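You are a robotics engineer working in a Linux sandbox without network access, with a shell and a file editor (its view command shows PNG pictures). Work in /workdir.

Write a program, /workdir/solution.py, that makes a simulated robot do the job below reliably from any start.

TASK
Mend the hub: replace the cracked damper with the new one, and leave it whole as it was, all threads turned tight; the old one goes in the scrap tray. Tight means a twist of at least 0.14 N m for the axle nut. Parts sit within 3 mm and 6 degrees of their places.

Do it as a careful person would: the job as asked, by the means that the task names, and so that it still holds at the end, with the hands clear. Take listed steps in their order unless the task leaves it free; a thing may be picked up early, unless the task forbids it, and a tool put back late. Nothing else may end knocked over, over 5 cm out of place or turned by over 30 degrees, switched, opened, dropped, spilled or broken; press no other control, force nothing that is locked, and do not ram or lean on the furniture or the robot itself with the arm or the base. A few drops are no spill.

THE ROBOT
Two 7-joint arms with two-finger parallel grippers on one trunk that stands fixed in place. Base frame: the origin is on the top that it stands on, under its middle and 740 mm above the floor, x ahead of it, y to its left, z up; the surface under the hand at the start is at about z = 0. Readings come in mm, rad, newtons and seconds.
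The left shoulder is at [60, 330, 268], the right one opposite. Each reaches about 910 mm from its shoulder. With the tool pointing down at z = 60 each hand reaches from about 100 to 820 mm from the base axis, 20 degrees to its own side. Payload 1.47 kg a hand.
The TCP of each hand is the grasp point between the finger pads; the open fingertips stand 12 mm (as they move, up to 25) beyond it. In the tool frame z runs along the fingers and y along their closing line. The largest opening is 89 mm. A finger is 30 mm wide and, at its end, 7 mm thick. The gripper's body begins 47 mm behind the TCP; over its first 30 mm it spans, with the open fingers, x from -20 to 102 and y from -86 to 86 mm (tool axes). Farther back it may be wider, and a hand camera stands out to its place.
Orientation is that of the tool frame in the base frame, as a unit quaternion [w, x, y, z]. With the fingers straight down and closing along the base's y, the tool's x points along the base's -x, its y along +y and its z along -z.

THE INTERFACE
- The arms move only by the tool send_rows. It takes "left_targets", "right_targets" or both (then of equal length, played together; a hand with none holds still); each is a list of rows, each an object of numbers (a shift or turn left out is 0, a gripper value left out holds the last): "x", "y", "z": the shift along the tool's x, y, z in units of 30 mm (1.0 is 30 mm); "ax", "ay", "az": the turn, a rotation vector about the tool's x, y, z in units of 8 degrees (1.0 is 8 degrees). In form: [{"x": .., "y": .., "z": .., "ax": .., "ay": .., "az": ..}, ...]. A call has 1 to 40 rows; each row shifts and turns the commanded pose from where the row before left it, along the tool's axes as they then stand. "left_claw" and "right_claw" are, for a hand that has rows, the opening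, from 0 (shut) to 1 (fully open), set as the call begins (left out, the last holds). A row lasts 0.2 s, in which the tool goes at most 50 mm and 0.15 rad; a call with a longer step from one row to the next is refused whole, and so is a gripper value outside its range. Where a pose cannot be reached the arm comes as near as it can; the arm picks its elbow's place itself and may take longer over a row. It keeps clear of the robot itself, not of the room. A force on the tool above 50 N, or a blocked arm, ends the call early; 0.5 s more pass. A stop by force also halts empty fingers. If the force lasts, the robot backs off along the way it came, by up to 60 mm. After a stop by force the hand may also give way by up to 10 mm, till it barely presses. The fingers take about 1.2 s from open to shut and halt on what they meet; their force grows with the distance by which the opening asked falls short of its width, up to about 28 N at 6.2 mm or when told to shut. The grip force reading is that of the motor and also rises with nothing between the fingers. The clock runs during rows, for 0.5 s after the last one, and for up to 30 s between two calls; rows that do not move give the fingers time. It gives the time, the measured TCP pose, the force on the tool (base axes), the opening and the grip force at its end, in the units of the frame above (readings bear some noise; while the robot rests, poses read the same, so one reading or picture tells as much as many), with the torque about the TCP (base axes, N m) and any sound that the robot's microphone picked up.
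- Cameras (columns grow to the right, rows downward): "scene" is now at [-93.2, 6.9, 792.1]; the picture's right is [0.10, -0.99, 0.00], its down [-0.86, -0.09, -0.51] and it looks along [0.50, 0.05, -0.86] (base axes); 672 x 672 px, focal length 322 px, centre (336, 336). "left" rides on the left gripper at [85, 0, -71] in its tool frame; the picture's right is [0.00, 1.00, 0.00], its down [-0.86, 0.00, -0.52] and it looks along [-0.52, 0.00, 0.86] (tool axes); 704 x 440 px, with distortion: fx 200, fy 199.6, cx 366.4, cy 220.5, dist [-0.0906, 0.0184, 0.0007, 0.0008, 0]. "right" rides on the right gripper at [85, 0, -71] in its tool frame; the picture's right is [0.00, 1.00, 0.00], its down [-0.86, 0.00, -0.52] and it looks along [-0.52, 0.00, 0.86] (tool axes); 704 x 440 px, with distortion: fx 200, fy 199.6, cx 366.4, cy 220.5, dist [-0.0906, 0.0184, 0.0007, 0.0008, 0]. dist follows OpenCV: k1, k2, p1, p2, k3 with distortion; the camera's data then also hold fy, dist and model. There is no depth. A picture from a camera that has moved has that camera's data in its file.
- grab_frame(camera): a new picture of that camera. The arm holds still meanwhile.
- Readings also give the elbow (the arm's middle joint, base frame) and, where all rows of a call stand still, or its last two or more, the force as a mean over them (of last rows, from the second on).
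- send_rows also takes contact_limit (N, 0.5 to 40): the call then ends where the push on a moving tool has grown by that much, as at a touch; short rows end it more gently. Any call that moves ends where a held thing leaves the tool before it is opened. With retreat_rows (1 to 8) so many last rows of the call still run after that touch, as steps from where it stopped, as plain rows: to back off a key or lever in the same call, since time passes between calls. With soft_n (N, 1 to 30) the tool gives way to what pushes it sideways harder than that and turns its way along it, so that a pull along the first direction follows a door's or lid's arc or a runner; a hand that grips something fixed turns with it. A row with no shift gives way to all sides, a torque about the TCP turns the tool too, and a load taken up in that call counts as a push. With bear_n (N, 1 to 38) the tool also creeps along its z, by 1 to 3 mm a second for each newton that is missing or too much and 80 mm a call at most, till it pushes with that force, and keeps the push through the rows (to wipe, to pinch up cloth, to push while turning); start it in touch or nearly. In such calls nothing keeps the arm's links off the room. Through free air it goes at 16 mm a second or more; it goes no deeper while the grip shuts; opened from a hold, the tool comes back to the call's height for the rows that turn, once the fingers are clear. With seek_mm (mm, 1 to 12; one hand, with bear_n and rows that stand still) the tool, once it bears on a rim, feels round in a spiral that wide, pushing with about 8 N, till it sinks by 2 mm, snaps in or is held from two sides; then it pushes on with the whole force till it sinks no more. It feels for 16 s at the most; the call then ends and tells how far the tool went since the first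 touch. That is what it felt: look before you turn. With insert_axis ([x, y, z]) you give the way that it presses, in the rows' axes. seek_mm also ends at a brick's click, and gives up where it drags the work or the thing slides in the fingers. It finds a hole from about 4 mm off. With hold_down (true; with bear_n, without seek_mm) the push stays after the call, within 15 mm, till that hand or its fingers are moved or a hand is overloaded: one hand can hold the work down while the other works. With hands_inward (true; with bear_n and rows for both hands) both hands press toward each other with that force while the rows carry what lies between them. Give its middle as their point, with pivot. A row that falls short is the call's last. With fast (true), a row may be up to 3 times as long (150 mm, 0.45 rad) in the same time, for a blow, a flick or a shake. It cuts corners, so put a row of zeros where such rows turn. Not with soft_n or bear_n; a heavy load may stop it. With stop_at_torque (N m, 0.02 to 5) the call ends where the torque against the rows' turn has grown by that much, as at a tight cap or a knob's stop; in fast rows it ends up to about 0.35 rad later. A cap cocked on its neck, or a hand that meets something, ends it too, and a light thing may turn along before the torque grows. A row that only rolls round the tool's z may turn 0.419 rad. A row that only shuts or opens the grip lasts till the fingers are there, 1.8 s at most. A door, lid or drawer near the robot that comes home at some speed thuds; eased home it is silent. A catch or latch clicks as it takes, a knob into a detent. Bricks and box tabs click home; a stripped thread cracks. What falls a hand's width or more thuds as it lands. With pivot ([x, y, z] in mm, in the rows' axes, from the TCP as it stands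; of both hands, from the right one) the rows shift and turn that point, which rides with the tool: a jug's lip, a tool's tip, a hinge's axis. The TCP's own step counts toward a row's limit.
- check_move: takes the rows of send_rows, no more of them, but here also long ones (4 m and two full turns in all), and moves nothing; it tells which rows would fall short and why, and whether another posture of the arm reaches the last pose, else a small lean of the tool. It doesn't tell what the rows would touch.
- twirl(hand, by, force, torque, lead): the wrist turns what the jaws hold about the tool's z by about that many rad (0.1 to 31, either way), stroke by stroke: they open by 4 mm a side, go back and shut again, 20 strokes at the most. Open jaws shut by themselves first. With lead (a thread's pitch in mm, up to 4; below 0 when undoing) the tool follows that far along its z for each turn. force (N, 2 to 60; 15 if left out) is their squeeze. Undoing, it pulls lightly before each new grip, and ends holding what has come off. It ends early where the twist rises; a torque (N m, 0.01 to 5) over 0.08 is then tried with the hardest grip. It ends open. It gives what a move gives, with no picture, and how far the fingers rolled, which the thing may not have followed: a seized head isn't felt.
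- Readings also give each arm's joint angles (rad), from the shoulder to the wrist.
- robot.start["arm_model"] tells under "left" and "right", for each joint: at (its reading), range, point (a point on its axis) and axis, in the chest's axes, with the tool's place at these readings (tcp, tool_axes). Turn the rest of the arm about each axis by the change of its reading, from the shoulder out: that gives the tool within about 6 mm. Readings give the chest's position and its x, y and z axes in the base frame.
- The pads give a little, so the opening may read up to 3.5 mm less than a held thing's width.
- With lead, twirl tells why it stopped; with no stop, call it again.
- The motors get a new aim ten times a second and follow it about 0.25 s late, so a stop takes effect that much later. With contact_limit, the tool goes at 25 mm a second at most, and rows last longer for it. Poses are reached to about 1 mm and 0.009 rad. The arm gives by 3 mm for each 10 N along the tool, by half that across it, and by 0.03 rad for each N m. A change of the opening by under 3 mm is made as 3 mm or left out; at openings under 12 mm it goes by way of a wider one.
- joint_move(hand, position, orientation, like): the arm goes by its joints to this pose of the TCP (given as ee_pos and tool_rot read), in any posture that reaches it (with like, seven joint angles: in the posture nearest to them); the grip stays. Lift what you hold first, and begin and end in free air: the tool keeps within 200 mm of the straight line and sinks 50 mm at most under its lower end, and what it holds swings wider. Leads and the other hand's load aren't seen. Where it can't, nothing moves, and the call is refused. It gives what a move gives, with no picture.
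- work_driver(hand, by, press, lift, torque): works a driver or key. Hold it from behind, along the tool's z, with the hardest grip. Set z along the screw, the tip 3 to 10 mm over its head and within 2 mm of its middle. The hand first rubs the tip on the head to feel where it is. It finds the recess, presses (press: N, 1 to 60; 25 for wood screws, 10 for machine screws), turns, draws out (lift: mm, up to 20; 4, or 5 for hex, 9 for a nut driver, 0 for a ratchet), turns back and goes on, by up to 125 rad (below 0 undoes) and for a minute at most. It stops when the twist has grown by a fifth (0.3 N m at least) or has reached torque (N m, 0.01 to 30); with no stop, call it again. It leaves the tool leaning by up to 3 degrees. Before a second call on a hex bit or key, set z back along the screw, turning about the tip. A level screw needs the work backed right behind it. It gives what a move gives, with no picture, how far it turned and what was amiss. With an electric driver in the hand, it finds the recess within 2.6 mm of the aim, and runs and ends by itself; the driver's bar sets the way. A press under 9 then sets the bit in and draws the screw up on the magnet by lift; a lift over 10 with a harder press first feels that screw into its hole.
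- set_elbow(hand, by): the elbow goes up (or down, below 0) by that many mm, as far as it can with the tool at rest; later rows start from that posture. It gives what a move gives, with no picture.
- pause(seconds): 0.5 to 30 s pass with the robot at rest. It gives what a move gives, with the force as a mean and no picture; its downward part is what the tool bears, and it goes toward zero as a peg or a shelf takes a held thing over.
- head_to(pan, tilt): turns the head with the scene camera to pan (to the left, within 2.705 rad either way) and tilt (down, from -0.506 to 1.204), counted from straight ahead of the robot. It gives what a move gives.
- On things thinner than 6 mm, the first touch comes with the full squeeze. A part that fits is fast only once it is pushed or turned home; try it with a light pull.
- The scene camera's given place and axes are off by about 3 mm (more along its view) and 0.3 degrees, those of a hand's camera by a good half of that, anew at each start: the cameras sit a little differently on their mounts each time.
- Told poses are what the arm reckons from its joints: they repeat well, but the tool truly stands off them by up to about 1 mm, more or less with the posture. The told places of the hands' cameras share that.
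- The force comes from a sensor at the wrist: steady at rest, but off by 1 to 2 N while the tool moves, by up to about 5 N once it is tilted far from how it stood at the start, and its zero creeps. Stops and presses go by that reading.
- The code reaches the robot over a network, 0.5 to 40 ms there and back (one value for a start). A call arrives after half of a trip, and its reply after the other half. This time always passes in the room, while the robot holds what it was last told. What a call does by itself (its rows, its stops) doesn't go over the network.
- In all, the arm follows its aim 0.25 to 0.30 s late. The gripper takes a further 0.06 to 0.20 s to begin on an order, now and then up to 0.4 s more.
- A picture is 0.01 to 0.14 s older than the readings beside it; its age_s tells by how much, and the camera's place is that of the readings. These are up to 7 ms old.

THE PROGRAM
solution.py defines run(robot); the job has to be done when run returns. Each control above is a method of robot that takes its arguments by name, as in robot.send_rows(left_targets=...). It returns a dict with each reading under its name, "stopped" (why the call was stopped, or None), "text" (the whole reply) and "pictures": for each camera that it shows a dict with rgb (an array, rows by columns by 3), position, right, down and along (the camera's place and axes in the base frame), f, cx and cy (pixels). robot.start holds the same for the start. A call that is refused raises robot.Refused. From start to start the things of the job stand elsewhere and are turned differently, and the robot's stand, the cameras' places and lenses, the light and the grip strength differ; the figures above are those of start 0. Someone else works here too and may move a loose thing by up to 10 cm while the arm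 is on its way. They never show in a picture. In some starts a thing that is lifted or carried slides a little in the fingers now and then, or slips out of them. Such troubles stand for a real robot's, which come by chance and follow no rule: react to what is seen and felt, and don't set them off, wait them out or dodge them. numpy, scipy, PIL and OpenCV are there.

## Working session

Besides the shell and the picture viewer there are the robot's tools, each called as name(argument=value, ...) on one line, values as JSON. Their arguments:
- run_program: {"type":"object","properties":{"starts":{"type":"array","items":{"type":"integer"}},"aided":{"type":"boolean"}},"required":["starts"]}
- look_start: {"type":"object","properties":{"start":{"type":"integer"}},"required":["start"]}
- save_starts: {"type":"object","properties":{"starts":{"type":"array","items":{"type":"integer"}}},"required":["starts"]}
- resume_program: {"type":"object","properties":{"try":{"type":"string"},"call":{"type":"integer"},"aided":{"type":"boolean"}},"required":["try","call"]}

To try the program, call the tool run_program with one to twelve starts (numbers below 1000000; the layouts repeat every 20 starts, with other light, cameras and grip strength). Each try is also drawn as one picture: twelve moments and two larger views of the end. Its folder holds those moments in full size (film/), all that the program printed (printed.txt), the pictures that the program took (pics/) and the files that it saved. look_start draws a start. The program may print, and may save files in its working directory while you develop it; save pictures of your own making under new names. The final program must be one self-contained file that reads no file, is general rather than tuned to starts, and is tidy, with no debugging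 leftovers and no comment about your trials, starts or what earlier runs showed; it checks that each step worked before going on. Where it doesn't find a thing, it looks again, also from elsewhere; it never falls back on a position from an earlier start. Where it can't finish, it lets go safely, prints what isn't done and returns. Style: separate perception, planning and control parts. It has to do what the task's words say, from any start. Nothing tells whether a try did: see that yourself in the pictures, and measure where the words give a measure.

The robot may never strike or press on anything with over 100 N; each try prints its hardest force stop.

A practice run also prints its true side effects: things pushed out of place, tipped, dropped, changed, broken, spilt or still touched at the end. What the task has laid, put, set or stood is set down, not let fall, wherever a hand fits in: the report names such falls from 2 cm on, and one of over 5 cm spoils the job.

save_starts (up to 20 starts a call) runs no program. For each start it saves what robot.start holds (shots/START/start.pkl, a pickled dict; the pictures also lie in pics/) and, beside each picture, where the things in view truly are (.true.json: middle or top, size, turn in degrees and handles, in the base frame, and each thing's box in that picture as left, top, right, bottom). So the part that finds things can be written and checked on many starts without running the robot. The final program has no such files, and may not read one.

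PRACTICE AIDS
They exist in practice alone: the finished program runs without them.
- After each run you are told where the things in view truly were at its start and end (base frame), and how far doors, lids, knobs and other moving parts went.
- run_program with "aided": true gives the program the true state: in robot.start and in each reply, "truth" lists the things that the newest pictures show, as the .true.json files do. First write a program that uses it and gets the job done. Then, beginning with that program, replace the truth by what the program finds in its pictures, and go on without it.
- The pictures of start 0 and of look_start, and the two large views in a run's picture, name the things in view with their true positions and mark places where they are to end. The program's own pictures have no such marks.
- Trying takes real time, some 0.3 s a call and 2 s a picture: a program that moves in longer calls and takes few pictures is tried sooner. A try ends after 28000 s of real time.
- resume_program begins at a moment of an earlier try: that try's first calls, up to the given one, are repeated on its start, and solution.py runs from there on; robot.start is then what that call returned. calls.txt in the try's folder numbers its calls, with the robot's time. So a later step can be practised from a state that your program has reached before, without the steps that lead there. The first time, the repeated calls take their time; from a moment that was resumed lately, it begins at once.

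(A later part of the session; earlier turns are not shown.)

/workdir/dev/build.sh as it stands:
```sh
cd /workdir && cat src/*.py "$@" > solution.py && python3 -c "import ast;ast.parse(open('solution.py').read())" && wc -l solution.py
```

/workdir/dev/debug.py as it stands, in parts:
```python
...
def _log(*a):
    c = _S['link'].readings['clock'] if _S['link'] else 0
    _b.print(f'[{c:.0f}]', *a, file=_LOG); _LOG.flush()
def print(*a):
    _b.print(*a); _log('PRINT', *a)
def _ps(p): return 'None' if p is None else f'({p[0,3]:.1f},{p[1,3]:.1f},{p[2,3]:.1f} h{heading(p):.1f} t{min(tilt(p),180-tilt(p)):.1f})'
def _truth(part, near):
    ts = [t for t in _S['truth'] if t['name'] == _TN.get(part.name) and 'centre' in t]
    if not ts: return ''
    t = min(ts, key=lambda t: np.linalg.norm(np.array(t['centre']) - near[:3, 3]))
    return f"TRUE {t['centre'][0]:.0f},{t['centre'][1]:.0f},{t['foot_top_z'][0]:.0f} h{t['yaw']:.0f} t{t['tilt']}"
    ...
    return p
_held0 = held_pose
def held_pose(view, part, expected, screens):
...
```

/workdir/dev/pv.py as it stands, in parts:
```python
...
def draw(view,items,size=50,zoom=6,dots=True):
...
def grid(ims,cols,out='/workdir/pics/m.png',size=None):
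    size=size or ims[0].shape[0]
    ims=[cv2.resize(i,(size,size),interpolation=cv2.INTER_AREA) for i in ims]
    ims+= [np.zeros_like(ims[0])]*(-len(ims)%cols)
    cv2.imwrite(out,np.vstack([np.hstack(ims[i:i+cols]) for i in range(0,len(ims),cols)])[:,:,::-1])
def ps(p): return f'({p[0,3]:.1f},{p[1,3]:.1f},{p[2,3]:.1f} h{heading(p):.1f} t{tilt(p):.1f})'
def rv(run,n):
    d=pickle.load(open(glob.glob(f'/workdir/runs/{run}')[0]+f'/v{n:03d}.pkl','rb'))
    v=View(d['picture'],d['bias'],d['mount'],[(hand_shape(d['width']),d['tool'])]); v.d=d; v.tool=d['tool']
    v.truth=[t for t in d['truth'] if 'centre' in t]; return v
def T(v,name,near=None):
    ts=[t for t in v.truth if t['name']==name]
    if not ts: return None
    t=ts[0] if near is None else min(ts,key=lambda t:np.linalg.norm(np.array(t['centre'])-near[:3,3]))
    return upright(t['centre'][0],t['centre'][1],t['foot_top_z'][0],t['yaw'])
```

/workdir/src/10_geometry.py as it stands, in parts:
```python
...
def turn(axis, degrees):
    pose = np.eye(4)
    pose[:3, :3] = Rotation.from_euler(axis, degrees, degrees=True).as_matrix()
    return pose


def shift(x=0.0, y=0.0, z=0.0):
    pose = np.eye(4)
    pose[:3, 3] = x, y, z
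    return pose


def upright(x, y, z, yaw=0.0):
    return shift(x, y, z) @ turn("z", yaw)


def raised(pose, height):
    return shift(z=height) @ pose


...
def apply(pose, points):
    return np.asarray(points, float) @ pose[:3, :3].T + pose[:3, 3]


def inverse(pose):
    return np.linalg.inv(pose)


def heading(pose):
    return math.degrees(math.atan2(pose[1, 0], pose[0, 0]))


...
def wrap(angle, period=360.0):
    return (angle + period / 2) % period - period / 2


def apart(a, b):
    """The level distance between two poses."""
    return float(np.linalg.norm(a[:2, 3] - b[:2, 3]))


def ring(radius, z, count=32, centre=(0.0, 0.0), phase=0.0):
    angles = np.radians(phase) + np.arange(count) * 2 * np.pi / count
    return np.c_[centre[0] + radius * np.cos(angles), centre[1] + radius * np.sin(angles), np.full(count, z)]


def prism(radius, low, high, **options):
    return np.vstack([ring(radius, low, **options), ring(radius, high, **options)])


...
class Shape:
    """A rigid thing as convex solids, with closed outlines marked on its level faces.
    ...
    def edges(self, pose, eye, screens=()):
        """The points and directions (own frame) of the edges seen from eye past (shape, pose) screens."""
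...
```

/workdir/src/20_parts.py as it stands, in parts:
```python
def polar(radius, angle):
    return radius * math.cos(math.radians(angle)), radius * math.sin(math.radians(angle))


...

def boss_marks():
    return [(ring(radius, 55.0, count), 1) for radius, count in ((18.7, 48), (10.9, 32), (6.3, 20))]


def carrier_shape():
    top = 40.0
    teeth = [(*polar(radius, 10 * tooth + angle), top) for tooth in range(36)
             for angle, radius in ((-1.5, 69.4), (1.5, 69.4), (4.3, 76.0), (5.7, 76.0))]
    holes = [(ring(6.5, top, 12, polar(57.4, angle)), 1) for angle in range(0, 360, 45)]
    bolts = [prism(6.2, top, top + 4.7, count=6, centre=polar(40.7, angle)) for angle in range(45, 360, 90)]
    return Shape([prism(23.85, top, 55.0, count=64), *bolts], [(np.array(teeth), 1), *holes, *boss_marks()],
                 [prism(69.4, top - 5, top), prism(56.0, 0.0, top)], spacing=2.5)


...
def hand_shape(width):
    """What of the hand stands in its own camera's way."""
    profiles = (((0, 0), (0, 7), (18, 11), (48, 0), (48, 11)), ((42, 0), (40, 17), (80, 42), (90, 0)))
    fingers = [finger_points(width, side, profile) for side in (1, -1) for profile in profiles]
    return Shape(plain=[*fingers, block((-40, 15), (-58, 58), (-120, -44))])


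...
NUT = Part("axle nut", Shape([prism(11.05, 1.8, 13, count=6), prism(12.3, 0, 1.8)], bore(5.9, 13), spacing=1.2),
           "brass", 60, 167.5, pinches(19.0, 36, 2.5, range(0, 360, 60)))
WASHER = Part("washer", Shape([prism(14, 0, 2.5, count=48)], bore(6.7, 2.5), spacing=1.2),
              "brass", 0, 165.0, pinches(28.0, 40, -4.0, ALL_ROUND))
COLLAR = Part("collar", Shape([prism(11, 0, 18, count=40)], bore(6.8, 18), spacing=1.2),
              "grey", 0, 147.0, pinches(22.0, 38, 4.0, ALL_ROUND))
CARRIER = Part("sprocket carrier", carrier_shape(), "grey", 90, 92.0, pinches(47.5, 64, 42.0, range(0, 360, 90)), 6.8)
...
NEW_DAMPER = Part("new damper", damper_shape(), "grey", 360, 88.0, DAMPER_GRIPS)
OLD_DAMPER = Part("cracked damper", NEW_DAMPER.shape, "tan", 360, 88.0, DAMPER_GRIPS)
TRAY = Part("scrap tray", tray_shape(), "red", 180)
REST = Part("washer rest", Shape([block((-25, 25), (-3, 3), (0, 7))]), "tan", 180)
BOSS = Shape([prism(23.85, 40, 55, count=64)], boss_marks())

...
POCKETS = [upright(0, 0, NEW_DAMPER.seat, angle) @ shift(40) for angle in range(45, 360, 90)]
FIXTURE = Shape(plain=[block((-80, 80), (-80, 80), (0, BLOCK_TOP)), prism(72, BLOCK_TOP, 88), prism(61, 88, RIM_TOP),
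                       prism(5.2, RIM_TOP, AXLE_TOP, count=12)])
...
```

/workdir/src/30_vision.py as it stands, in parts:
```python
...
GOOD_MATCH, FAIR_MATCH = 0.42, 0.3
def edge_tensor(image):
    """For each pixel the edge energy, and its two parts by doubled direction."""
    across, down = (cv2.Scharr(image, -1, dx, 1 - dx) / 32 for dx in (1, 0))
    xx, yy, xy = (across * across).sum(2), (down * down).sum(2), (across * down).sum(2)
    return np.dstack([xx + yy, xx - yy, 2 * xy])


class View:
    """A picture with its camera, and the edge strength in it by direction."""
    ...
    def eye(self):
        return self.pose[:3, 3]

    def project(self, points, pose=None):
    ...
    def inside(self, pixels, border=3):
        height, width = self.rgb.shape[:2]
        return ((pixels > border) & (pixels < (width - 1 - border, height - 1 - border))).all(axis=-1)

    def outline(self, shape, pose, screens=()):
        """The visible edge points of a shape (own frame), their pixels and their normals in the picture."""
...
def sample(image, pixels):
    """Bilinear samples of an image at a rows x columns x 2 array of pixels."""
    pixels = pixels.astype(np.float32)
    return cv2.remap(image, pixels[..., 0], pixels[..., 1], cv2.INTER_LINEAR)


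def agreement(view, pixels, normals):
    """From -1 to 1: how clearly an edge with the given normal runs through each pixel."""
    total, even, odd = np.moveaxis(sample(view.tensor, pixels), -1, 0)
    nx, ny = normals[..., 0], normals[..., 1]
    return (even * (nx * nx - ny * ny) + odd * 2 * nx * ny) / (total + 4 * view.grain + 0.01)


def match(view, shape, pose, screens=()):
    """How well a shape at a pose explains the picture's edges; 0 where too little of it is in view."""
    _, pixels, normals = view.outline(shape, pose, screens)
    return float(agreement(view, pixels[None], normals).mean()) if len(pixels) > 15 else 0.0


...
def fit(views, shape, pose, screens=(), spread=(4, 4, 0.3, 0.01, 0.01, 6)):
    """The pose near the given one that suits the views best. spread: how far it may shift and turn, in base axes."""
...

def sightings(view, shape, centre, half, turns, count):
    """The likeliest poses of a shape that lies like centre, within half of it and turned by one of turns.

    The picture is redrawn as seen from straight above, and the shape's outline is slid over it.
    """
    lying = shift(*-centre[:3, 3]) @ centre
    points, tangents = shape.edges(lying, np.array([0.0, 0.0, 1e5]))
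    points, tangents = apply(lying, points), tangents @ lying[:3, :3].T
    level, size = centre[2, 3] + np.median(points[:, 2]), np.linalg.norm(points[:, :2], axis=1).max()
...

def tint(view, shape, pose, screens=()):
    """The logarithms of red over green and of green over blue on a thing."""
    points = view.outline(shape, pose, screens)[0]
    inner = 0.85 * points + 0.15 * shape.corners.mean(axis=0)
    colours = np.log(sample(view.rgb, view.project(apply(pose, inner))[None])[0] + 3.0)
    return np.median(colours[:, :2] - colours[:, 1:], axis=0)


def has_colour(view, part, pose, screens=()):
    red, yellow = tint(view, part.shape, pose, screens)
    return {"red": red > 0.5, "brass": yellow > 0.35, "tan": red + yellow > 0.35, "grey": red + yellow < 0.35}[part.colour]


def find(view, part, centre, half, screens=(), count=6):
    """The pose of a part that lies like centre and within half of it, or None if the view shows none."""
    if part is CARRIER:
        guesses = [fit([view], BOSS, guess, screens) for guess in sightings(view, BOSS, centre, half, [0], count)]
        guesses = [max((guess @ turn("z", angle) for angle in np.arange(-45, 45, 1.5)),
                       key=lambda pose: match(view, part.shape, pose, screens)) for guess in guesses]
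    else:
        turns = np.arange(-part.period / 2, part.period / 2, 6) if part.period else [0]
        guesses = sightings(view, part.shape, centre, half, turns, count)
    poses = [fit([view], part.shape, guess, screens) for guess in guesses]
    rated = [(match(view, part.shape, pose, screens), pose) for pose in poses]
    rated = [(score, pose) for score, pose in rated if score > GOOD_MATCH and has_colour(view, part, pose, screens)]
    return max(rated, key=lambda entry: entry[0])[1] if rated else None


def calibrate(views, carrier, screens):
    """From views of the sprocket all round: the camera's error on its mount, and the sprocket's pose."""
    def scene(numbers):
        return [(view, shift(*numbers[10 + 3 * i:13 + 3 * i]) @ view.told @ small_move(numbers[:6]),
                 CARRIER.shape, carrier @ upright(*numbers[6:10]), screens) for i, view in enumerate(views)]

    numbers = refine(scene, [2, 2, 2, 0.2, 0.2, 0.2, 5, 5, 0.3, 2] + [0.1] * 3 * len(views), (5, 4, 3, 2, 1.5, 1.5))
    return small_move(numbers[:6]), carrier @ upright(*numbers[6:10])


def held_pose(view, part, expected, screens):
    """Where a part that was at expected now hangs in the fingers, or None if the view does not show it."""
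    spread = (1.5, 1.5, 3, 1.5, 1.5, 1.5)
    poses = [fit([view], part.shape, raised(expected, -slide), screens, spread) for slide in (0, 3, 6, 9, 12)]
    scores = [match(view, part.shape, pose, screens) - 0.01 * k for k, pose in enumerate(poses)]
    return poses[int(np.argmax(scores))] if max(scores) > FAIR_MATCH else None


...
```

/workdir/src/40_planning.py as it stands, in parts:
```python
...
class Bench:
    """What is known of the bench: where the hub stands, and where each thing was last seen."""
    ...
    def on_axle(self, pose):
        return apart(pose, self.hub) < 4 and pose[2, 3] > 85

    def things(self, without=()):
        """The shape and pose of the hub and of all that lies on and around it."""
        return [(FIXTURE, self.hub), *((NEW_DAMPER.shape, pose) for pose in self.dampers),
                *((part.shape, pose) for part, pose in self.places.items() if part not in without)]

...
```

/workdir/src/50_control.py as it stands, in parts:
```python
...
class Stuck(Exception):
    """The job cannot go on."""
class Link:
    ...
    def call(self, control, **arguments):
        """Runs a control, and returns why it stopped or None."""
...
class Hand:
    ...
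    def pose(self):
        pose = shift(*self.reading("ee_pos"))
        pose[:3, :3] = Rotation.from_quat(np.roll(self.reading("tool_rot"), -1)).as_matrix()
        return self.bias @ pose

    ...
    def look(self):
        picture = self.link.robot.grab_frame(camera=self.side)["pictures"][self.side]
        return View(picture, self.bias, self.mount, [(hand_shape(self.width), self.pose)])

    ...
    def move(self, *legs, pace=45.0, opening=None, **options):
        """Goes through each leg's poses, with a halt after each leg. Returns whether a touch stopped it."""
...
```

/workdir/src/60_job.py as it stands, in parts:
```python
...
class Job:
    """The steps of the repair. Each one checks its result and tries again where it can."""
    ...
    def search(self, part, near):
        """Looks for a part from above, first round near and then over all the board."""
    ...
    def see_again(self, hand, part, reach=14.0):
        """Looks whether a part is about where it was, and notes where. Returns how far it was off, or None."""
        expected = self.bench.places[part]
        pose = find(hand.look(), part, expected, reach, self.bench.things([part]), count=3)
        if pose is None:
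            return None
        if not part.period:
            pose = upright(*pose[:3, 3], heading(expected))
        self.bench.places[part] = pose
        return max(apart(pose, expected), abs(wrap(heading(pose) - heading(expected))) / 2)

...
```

```bash
cd /workdir && cp -r src /tmp/src_012 && python3 - <<'E'
import re
p='src/20_parts.py'; s=open(p).read()
s=s.replace('''def boss_marks():
    return [(ring(radius, 55.0, count), 1) for radius, count in ((18.7, 48), (10.9, 32), (6.3, 20))]


def carrier_shape():
    top = 40.0
    teeth = [(*polar(radius, 10 * tooth + angle), top) for tooth in range(36)
             for angle, radius in ((-1.5, 69.4), (1.5, 69.4), (4.3, 76.0), (5.7, 76.0))]
    holes = [(ring(6.5, top, 12, polar(57.4, angle)), 1) for angle in range(0, 360, 45)]
    bolts = [prism(6.2, top, top + 4.7, count=6, centre=polar(40.7, angle)) for angle in range(45, 360, 90)]
    return Shape([prism(23.85, top, 55.0, count=64), *bolts], [(np.array(teeth), 1), *holes, *boss_marks()],
                 [prism(69.4, top - 5, top), prism(56.0, 0.0, top)], spacing=2.5)
''','''def carrier_shape(whole=True):
    """The sprocket with its boss, or the round boss alone."""
    top = 38.7
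    boss = np.vstack([ring(23.85, top, 64), ring(23.2, 53.0, 64)])
    rings = [(ring(radius, 55.0, count), 1) for radius, count in ((18.3, 48), (10.9, 32), (6.3, 20))]
    if not whole:
        return Shape([boss], rings)
    teeth = [(*polar(radius, 10 * tooth + angle), top) for tooth in range(36)
             for angle, radius in ((-1.5, 69.4), (1.5, 69.4), (4.3, 76.0), (5.7, 76.0))]
    holes = [(ring(6.45, top, 12, polar(56.9, angle)), 1) for angle in range(0, 360, 45)]
    bolts = [prism(6.2, top, top + 5.5, count=6, centre=polar(40.4, angle)) for angle in range(45, 360, 90)]
    return Shape([boss, *bolts], [(np.array(teeth), 1), *holes, *rings],
                 [prism(69.4, top - 5, top), prism(56.0, 0.0, top), prism(18.3, top, 55.0)], spacing=2.5)
''')
s=s.replace("BOSS = Shape([prism(23.85, 40, 55, count=64)], boss_marks())","BOSS = carrier_shape(whole=False)")
open(p,'w').write(s)

p='src/30_vision.py'; s=open(p).read()
a=s.index('def sightings('); b=s.index('def tint(')
s=s[:a]+'''def template(view, shape, pose, level, cell, rim):
    """A shape's edges as they show in a plan of the picture at that level: two kernels by doubled direction."""
    def on_plan(points):
        sight = apply(pose, points) - view.eye
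        return view.eye[:2] + sight[:, :2] * (level - view.eye[2]) / sight[:, 2:] - pose[:2, 3]

    points, tangents = shape.edges(pose, view.eye)
    places = on_plan(points)
    along = on_plan(points + 0.2 * tangents) - places
    doubled, length = 2 * np.arctan2(along[:, 0], -along[:, 1]), np.linalg.norm(along, axis=1)
    column, row = np.clip(np.round(places / cell).astype(int).T + rim, 0, 2 * rim)
    kernels = np.zeros((2, 2 * rim + 1, 2 * rim + 1), np.float32)
    for kernel, weights in zip(kernels, (np.cos(doubled), np.sin(doubled))):
        np.add.at(kernel, (row, column), weights * length / length.sum())
    return kernels


def sightings(view, shape, centre, half, turns):
    """Scores and poses of a shape that lies like centre, within half of it and turned by one of turns.

    The picture is redrawn as seen from straight above, and the shape's outline is slid over it.
    """
    lying = shift(*-centre[:3, 3]) @ centre
    corners = apply(lying, shape.corners)
    level = centre[2, 3] + np.median(apply(lying, shape.edges(centre, view.eye)[0])[:, 2])
    size = np.linalg.norm(corners[:, :2], axis=1).max()
    cell = max(np.linalg.norm(view.eye - centre[:3, 3]) / view.focal[0] * 0.9, size / 35)
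    rim, span = math.ceil((size + np.ptp(corners[:, 2])) / cell) + 1, math.ceil(half / cell)
    steps = np.arange(-span - rim, span + rim + 1) * cell
    xs, ys = np.meshgrid(centre[0, 3] + steps, centre[1, 3] + steps)
    pixels = view.project(np.dstack([xs, ys, np.full_like(xs, level)]))
    tensor = edge_tensor(sample(view.tone, pixels))
    slopes = tensor[..., 1:] / (tensor[..., :1] + 6 * view.grain + 0.02) * view.inside(pixels)[..., None]
    planes = cv2.split(cv2.GaussianBlur(slopes.astype(np.float32), (0, 0), 0.8))
    scores = [sum(cv2.filter2D(plane, -1, kernel)[rim:-rim, rim:-rim] for plane, kernel
                  in zip(planes, template(view, shape, shift(*centre[:3, 3]) @ turn("z", angle) @ lying, level, cell, rim)))
              for angle in turns]
    best, which = np.max(scores, axis=0), np.argmax(scores, axis=0)
    return [(best[row, column],
             upright(xs[row + rim, column + rim], ys[row + rim, column + rim], centre[2, 3], turns[which[row, column]]) @ lying)
            for row, column in np.argwhere((best >= cv2.dilate(best, np.ones((7, 7)))) & (best > 0.12))]


def guesses(view, shape, centre, half, turns, count):
    """The likeliest poses within half of centre. Wide fields are cut into tiles, as the slant of view changes."""
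    tiles = math.ceil(half / 45)
    offsets = (2 * np.arange(tiles) + 1 - tiles) * half / tiles
    middles = [shift(x, y) @ centre for x in offsets for y in offsets]
    found = [entry for middle in middles if view.inside(view.project(middle[:3, 3]), -20)
             for entry in sightings(view, shape, middle, half / tiles, turns)]
    return [pose for _, pose in sorted(found, key=lambda entry: -entry[0])[:count]]


'''+s[b:]
a=s.index('def find('); b=s.index('def calibrate(')
s=s[:a]+'''def find(view, part, centre, half, screens=(), count=6, least=GOOD_MATCH):
    """The pose of a part that lies like centre and within half of it, or None if the view shows none."""
    if part is CARRIER:
        poses = [fit([view], BOSS, pose, screens) for pose in guesses(view, BOSS, centre, half, [0], count)]
        poses = [max((pose @ turn("z", angle) for angle in np.arange(-45, 45, 1.5)),
                     key=lambda pose: match(view, part.shape, pose, screens)) for pose in poses]
    else:
        turns = np.arange(-part.period / 2, part.period / 2, 6) if part.period else [0]
        poses = guesses(view, part.shape, centre, half, turns, count)
    poses = [fit([view], part.shape, pose, screens) for pose in [*poses, centre]]
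    rated = [(match(view, part.shape, pose, screens), pose) for pose in poses]
    rated = [(score, pose) for score, pose in rated if score > least and has_colour(view, part, pose, screens)]
    return max(rated, key=lambda entry: entry[0])[1] if rated else None


'''+s[b:]
open(p,'w').write(s)
E
cat > dev/t13.py <<'E'
exec(open('/workdir/dev/pv.py').read())
import re
# replay of all logged finds with the new calibration
P={p.name:p for p in (NUT,WASHER,COLLAR,CARRIER,NEW_DAMPER,OLD_DAMPER,TRAY,REST)}
def pose_of(s):
    x,y,z,h=map(float,re.match(r'\((.*?),(.*?),(.*?) h(.*?) t',s).groups()); return upright(x,y,z,h)
for run in sorted(glob.glob('/workdir/runs/'+sys.argv[1])):
    r=run.split('/')[-1]; L=open(run+'/log.txt').read().split('\n'); print(r)
    cal={}
    for i in [i for i,l in enumerate(L) if 'calib' in l]:
        ns=[int(re.search(r'look (\d+)',l).group(1)) for l in L[:i] if ' look ' in l][-5:]
        V=[rv(r,n) for n in ns]; c=T(V[0],'sprocket carrier')@turn('z',90); c[2,3]=92
        B=Bench(raised(c,-92),[np.array([60,330,268]),np.array([60,-330,268])])
        m,seen=calibrate(V,c,B.things([CARRIER])); cal[V[0].d['side']]=(shift(*(c-seen)[:3,3]),m)
        print('  calib',m[:3,3],[round(match(v,CARRIER.shape,seen,B.things([CARRIER])),2) for v in V])
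    for l in L:
        m=re.search(r'look (\d+)',l)
        if m: n=int(m.group(1))
        m=re.search(r'find (.*?) near (\(.*?\)) (\S+)',l)
        if not m or n<12: continue
        v=rv(r,n); b,mo=cal[v.d['side']]; tool=b@inverse(v.d['bias'])@v.tool
        v2=View(v.d['picture'],b,mo,[(hand_shape(v.d['width']),tool)]); part=P[m.group(1)]; c=pose_of(m.group(2))
        t0=time.time(); scr=[(FIXTURE,B.hub)]
        p=find(v2,part,c,float(m.group(3)),scr,count=3 if float(m.group(3))<50 else 10,least=0.3)
        tn={'washer':'axle washer','collar':'axle collar','new damper':'damper'}.get(part.name,part.name); t=T(v,tn,c if p is None else p)
        print(f'  {n} {part.name:16s}',None if p is None else (ps(p),round(match(v2,part.shape,p,scr),2),None if t is None else ((p-t)[:3,3],round(wrap(heading(p)-heading(t)-(90 if part in(NUT,) else 0),part.period if part not in (TRAY,) and part.period else 90),1))),round(time.time()-t0,1),flush=True)
E
python3 dev/t13.py '012_start[135]' ; python3 dev/t13.py '012_start1[024]'
```

```text
012_start1
  calib [ 0.68 -2.39  0.34] [0.7, 0.58, 0.75, 0.64, 0.69]
  calib [-1.9  -0.39 -1.44] [0.66, 0.69, 0.78, 0.75, 0.68]
  12 axle nut         ('(233.4,-205.8,167.4 h-31.0 t0.0)', 0.54, (array([-0.62, -0.75,  0.42]), 29.0)) 0.1
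  13 axle nut         None 1.0
  14 axle nut         None 0.9
  15 axle nut         None 1.0
  16 axle nut         None 0.9
  17 axle nut         None 1.0
  18 axle nut         None 1.2
  19 axle nut         None 1.1
  20 axle nut         ('(545.0,-452.9,12.0 h9.5 t0.0)', 0.46, (array([ 311.02, -247.94, -155.  ]), 9.5)) 0.7
012_start3
  calib [ 1.74 -1.01 -1.13] [0.73, 0.61, 0.8, 0.69, 0.68]
  calib [-1.05 -0.87  5.25] [0.64, 0.7, 0.77, 0.74, 0.68]
  12 axle nut         ('(234.4,-202.2,167.5 h-32.8 t0.0)', 0.45, (array([0.36, 2.82, 0.47]), 27.2)) 0.1
  13 axle nut         None 1.0
  14 axle nut         None 1.0
  15 axle nut         None 1.1
  16 axle nut         None 1.0
  17 axle nut         None 0.9
  18 axle nut         None 0.8
  19 axle nut         None 0.7
  20 axle nut         ('(537.0,-382.7,12.0 h21.6 t0.0)', 0.45, (array([ 303.02, -177.69, -155.  ]), 21.6)) 1.1
012_start5
  calib [-0.12 -0.44  1.58] [0.69, 0.6, 0.74, 0.64, 0.68]
  calib [ 1.67 -1.76 -1.13] [0.69, 0.67, 0.77, 0.71, 0.69]
  12 axle nut         ('(286.0,-153.6,167.5 h-27.2 t0.0)', 0.41, (array([1.97, 1.44, 0.5 ]), -27.2)) 0.1
  13 axle nut         None 1.0
  14 axle nut         None 0.9
  15 axle nut         None 1.0
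  16 axle nut         None 0.9
  17 axle nut         None 1.0
  18 axle nut         None 1.1
  19 axle nut         None 1.1
  20 axle nut         ('(590.7,-445.2,12.0 h14.0 t0.0)', 0.41, (array([ 306.73, -290.22, -154.98]), 14.0)) 1.1
  21 axle nut         None 1.1
012_start10
  calib [-0.68  1.16  1.19] [0.73, 0.65, 0.75, 0.64, 0.72]
  calib [0.8  0.3  2.42] [0.65, 0.69, 0.78, 0.74, 0.71]
  12 axle nut         ('(235.0,-54.2,167.5 h-27.1 t0.0)', 0.53, (array([0.97, 0.83, 0.52]), -27.1)) 0.1
  13 axle nut         ('(233.6,-55.1,167.5 h-30.8 t0.0)', 0.5, (array([-0.42, -0.12,  0.46]), 29.2)) 0.1
  15 axle nut         ('(375.1,-157.1,11.9 h-29.8 t0.0)', 0.69, (array([ 0.12, -0.13, -0.08]), 29.2)) 0.1
  16 washer           ('(233.8,-54.3,165.0 h-0.1 t0.0)', 0.61, (array([-0.22,  0.67, -0.01]), -0.1)) 0.1
  17 washer rest      ('(281.8,-384.5,12.0 h-0.2 t0.0)', 0.56, None) 0.2
  18 washer           ('(285.3,-385.4,19.0 h-30.1 t0.0)', 0.96, (array([-0.73,  0.56,  0.02]), -0.1)) 0.1
  19 collar           ('(234.7,-53.9,147.0 h0.2 t0.0)', 0.71, (array([0.74, 1.07, 0.02]), 0.2)) 0.1
  21 collar           ('(309.7,-202.8,12.0 h-0.3 t0.0)', 0.61, (array([ 0.73,  0.2 , -0.03]), 7.7)) 0.1
  22 sprocket carrier ('(233.4,-55.2,91.8 h0.0 t0.0)', 0.65, (array([-0.56, -0.17, -0.21]), 0.0)) 0.8
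  24 sprocket carrier ('(365.4,-291.7,12.5 h0.1 t0.0)', 0.71, (array([-0.58,  0.26,  0.49]), 0.1)) 0.4
  25 scrap tray       ('(326.0,276.5,12.2 h0.1 t0.0)', 0.71, (array([4.02, 1.49, 0.24]), 0.1)) 4.8
  26 new damper       ('(172.7,-32.3,12.0 h121.6 t0.0)', 0.89, (array([-33.27,  -5.35, -75.99]), -13.4)) 6.7
  28 cracked damper   ('(204.3,-83.5,88.2 h-132.9 t0.0)', 0.48, (array([-1.73, -0.5 ,  0.18]), 2.1)) 0.3
  29 cracked damper   None 5.6
  30 cracked damper   ('(106.8,-393.9,12.0 h150.2 t0.0)', 0.37, (array([ -99.24, -310.93,  -76.  ]), -74.8)) 5.7
  31 cracked damper   None 5.8
  32 cracked damper   None 5.9
  33 cracked damper   None 8.5
  34 cracked damper   None 9.8
  35 cracked damper   ('(83.3,28.4,12.0 h-26.8 t0.0)', 0.34, (array([-122.67,  111.42,  -76.  ]), 108.2)) 7.7
  36 cracked damper   ('(470.4,-157.5,12.0 h-159.4 t0.0)', 0.34, (array([264.4 , -74.46, -75.99]), -24.4)) 5.9
  37 cracked damper   ('(467.9,44.6,12.0 h174.7 t0.0)', 0.32, (array([261.92, 127.58, -76.01]), -50.3)) 6.1
012_start12
  calib [ 0.97 -0.1   4.56] [0.71, 0.61, 0.75, 0.66, 0.73]
  calib [-0.29  0.3  -2.96] [0.66, 0.68, 0.79, 0.74, 0.7]
  12 axle nut         ('(234.2,-105.7,167.4 h-29.4 t0.0)', 0.51, (array([ 0.2 , -0.73,  0.43]), -29.4)) 0.1
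  13 axle nut         ('(234.0,-105.9,167.5 h-29.8 t0.0)', 0.5, (array([ 0.01, -0.94,  0.46]), -29.8)) 0.1
  15 axle nut         ('(374.5,-207.2,12.0 h-30.0 t0.0)', 0.72, (array([-0.49, -1.18, -0.04]), -30.0)) 0.1
  16 washer           ('(234.4,-104.8,165.0 h-0.1 t0.0)', 0.66, (array([ 0.35,  0.19, -0.  ]), -0.1)) 0.1
  17 washer rest      ('(281.9,-434.1,12.0 h-0.3 t0.0)', 0.59, None) 0.1
  18 washer           ('(282.6,-433.9,19.1 h-30.2 t0.0)', 0.97, (array([-0.36,  0.09,  0.06]), -0.2)) 0.1
  19 collar           ('(234.8,-104.0,147.0 h-0.8 t0.0)', 0.7, (array([0.81, 1.01, 0.04]), -0.8)) 0.0
  21 collar           ('(309.2,-253.4,11.9 h0.2 t0.0)', 0.56, (array([ 0.16,  0.59, -0.06]), -6.8)) 0.0
  22 sprocket carrier ('(233.8,-105.2,92.2 h0.3 t0.0)', 0.66, (array([-0.2 , -0.21,  0.2 ]), 0.3)) 0.3
  24 sprocket carrier ('(366.7,-340.3,13.0 h0.2 t0.0)', 0.71, (array([ 0.72, -0.34,  1.03]), 0.2)) 0.3
  25 scrap tray       ('(250.1,136.7,11.9 h0.3 t0.0)', 0.83, (array([ 0.08, -1.27, -0.08]), -0.7)) 3.2
  26 new damper       ('(323.5,33.6,12.1 h96.2 t0.0)', 0.65, (array([ 0.51, -0.42,  0.09]), -1.8)) 6.0
  28 cracked damper   ('(206.3,-133.9,88.0 h-136.4 t0.0)', 0.55, (array([ 0.26, -0.87,  0.03]), -1.4)) 0.4
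012_start14
  calib [ 0.4  -2.38  2.38] [0.71, 0.62, 0.76, 0.64, 0.73]
  calib [-0.79 -0.96 -1.63] [0.72, 0.68, 0.77, 0.73, 0.72]
  12 axle nut         ('(284.6,-155.6,167.5 h-26.9 t0.0)', 0.49, (array([ 0.61, -0.58,  0.5 ]), -26.9)) 0.1
  13 axle nut         ('(283.8,-156.0,167.5 h-31.0 t0.0)', 0.56, (array([-0.17, -1.02,  0.45]), 29.0)) 0.1
  15 axle nut         ('(423.9,-256.7,11.9 h-30.3 t0.0)', 0.73, (array([-0.15, -0.66, -0.12]), 29.7)) 0.1
  16 washer           ('(283.9,-155.4,165.0 h-0.2 t0.0)', 0.67, (array([-0.08, -0.39,  0.01]), -0.2)) 0.1
  17 washer rest      ('(331.6,-485.0,12.0 h0.1 t0.0)', 0.61, None) 0.2
  18 washer           ('(332.0,-484.7,18.9 h-30.1 t0.0)', 0.97, (array([-0.04, -0.66, -0.06]), -0.1)) 0.1
  19 collar           ('(285.0,-155.1,147.0 h-0.8 t0.0)', 0.68, (array([ 0.95, -0.09,  0.03]), -0.8)) 0.1
  21 collar           ('(358.8,-303.9,11.9 h-0.1 t0.0)', 0.56, (array([-0.19,  0.06, -0.05]), -8.1)) 0.1
  22 sprocket carrier ('(284.1,-155.6,92.1 h0.0 t0.0)', 0.67, (array([ 0.06, -0.58,  0.14]), 0.0)) 1.4
  24 sprocket carrier ('(415.7,-391.2,12.9 h-0.2 t0.0)', 0.72, (array([-0.28,  0.83,  0.89]), -0.2)) 0.5
  25 scrap tray       ('(372.7,176.3,11.9 h-0.1 t0.0)', 0.75, (array([ 0.71,  1.27, -0.11]), -0.1)) 5.4
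  26 new damper       ('(366.5,27.7,12.1 h-6.2 t0.0)', 0.74, (array([ 0.5 , -0.3 ,  0.15]), 0.8)) 8.0
  28 cracked damper   ('(256.3,-183.6,88.1 h-136.1 t0.0)', 0.42, (array([ 0.26, -0.62,  0.08]), -1.1)) 0.4
  29 cracked damper   ('(64.6,31.8,12.0 h-120.7 t0.0)', 0.4, (array([-191.37,  214.76,  -75.98]), 14.3)) 5.8
  30 cracked damper   None 6.1
  31 cracked damper   ('(57.3,7.6,12.0 h39.4 t0.0)', 0.33, (array([-198.74,  190.64,  -75.99]), 174.4)) 5.8
  32 cracked damper   ('(523.1,-472.8,12.0 h-21.3 t0.0)', 0.32, (array([ 267.07, -289.82,  -75.99]), 113.7)) 5.4
  33 cracked damper   ('(334.3,-225.7,12.0 h-79.5 t0.0)', 0.34, (array([ 78.32, -42.68, -75.98]), 55.5)) 5.8
  34 cracked damper   ('(57.4,-379.1,12.0 h-105.5 t0.0)', 0.32, (array([-198.57, -196.15,  -76.02]), 29.5)) 6.7
  35 cracked damper   None 7.9
  36 cracked damper   ('(517.5,-279.3,12.0 h-167.8 t0.0)', 0.32, (array([261.51, -96.34, -75.99]), -32.8)) 5.8
  37 cracked damper   None 7.6
```

```bash
cd /workdir && cat > dev/t14.py <<'E'
exec(open('/workdir/dev/pv.py').read())
ims=[]
for r,n in (('012_start3',12),('012_start5',12),('012_start10',13),('012_start10',15)):
    v=rv(r,n); t=T(v,'axle nut')@turn('z',0); hub=T(v,'wheel hub'); 
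    if t[2,3]>100: t[2,3]=167.5
    p=fit([v],NUT.shape,t,[],(1,1,.3,.01,.01,2))
    ims+=[draw(v,[(NUT.shape,p,[])],size=32,zoom=6,dots=False),draw(v,[(NUT.shape,p,[])],size=32,zoom=6)]
grid(ims,4)
E
python3 dev/t14.py
```

```text
(no output)
```

View /workdir/pics/m.png

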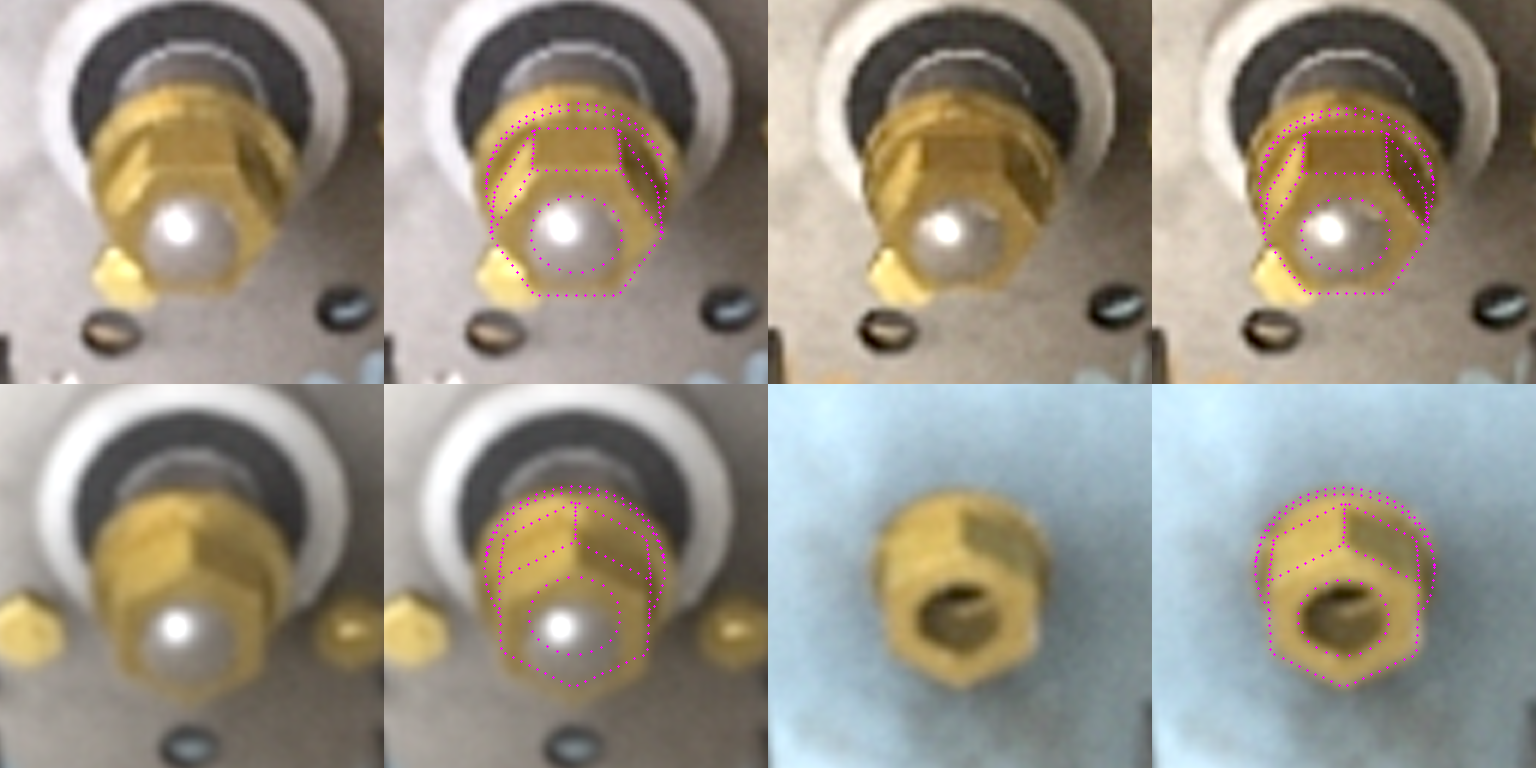

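```bash
cd /workdir && python3 - <<'E'
p='src/30_vision.py'; s=open(p).read()
s=s.replace('''    """How well a shape at a pose explains the picture's edges; 0 where too little of it is in view."""
    _, pixels, normals = view.outline(shape, pose, screens)
    return float(agreement(view, pixels[None], normals).mean()) if len(pixels) > 15 else 0.0
''','''    """How well a shape at a pose explains the picture's edges; less where little of it is in view."""
    _, pixels, normals = view.outline(shape, pose, screens)
    if len(pixels) < 15:
        return 0.0
    share = len(pixels) / len(shape.edges(pose, view.eye)[0])
    return float(agreement(view, pixels[None], normals).mean()) * min(1.0, math.sqrt(share / 0.4))
''')
a=s.index('def find('); b=s.index('def calibrate(')
s=s[:a]+'''def best_of(view, part, poses, screens, least):
    """Of some poses the one that the view bears out best, or None if it bears out none."""
    rated = [(match(view, part.shape, pose, screens), pose) for pose in poses]
    rated = [(score, pose) for score, pose in rated if score > least and has_colour(view, part, pose, screens)]
    return max(rated, key=lambda entry: entry[0])[1] if rated else None


def find(view, part, centre, half, screens=(), count=6):
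    """The pose of a part that lies like centre and within half of it, or None if the view shows none."""
    if part is CARRIER:
        poses = [fit([view], BOSS, pose, screens) for pose in guesses(view, BOSS, centre, half, [0], count)]
        poses = [max((pose @ turn("z", angle) for angle in np.arange(-45, 45, 1.5)),
                     key=lambda pose: match(view, part.shape, pose, screens)) for pose in poses]
    else:
        turns = np.arange(-part.period / 2, part.period / 2, 6) if part.period else [0]
        poses = guesses(view, part.shape, centre, half, turns, count)
    return best_of(view, part, [fit([view], part.shape, pose, screens) for pose in poses], screens, GOOD_MATCH)


def confirm(view, part, seat, screens):
    """The pose of a part that its seat holds in place, or None if the view does not show it there."""
    turns = range(-30, 30, 10) if part is NUT else [0]
    spread = (0.1, 0.1, 0.1, 0.01, 0.01, 6 if part is NUT else 0.3)
    poses = [fit([view], part.shape, seat @ turn("z", angle), screens, spread) for angle in turns]
    return best_of(view, part, poses, screens, FAIR_MATCH)


'''+s[b:]
s=s.replace("spread = (1.5, 1.5, 3, 1.5, 1.5, 1.5)","spread = (1.5, 1.5, 3, 0.5, 0.5, 1.0)")
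open(p,'w').write(s)

p='src/40_planning.py'; s=open(p).read()
s=s.replace('''    def things(self''','''    def in_pocket(self, pose):
        return any(np.linalg.norm((hub_pocket - pose)[:3, 3]) < 4 for hub_pocket in (self.hub @ pocket for pocket in POCKETS))

    def things(self''')
open(p,'w').write(s)

p='src/60_job.py'; s=open(p).read()
s=s.replace('''        pose = find(hand.look(), part, expected, reach, self.bench.things([part]), count=3)
''','''        view, screens = hand.look(), self.bench.things([part])
        if self.bench.on_axle(expected) or self.bench.in_pocket(expected):
            pose = confirm(view, part, expected, screens)
        else:
            pose = find(view, part, expected, reach, screens, count=3)
''')
open(p,'w').write(s)

p='dev/debug.py'; s=open(p).read()
s=s.replace('''_held0 = held_pose''','''_conf0 = confirm
def confirm(view, part, seat, screens):
    p = _conf0(view, part, seat, screens)
    _log('confirm', part.name, 'near', _ps(seat), '->', _ps(p), f'm {match(view, part.shape, seat if p is None else p, screens):.2f} tint {tint(view, part.shape, seat if p is None else p, screens).round(2)}', _truth(part, seat))
    return p
_held0 = held_pose''')
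open(p,'w').write(s)
E
cat > dev/debug_rec.py <<'E'
def _recover(self, part):
    for hand in self.hands:
        if apart(hand.pose, hand.rest_pose) > 30:
            hand.link.call('pause', seconds=2); hand.look(); _log('after mishap', _truth(part, hand.pose))
            hand.move(raised(hand.aim, max(0, 280 - hand.aim[2, 3]))); hand.look(); _log('after mishap', _truth(part, hand.pose))
    raise Stuck('no recovery')
Job.recover = _recover
E
sh dev/build.sh dev/debug.py dev/debug_rec.py; cat runs/012_start12/calls.txt | head -20
```

```text
1167 solution.py
1 0.1 s grab_frame
2 5.2 s send_rows
3 8.6 s send_rows
4 8.6 s grab_frame
5 12.0 s send_rows
6 12.0 s grab_frame
7 15.4 s send_rows
8 15.4 s grab_frame
9 18.8 s send_rows
10 18.8 s grab_frame
11 22.2 s send_rows
12 22.2 s grab_frame
13 25.7 s send_rows
14 27.9 s send_rows
15 27.9 s grab_frame
16 31.3 s send_rows
17 31.3 s grab_frame
18 34.7 s send_rows
19 34.7 s grab_frame
20 38.1 s send_rows
```

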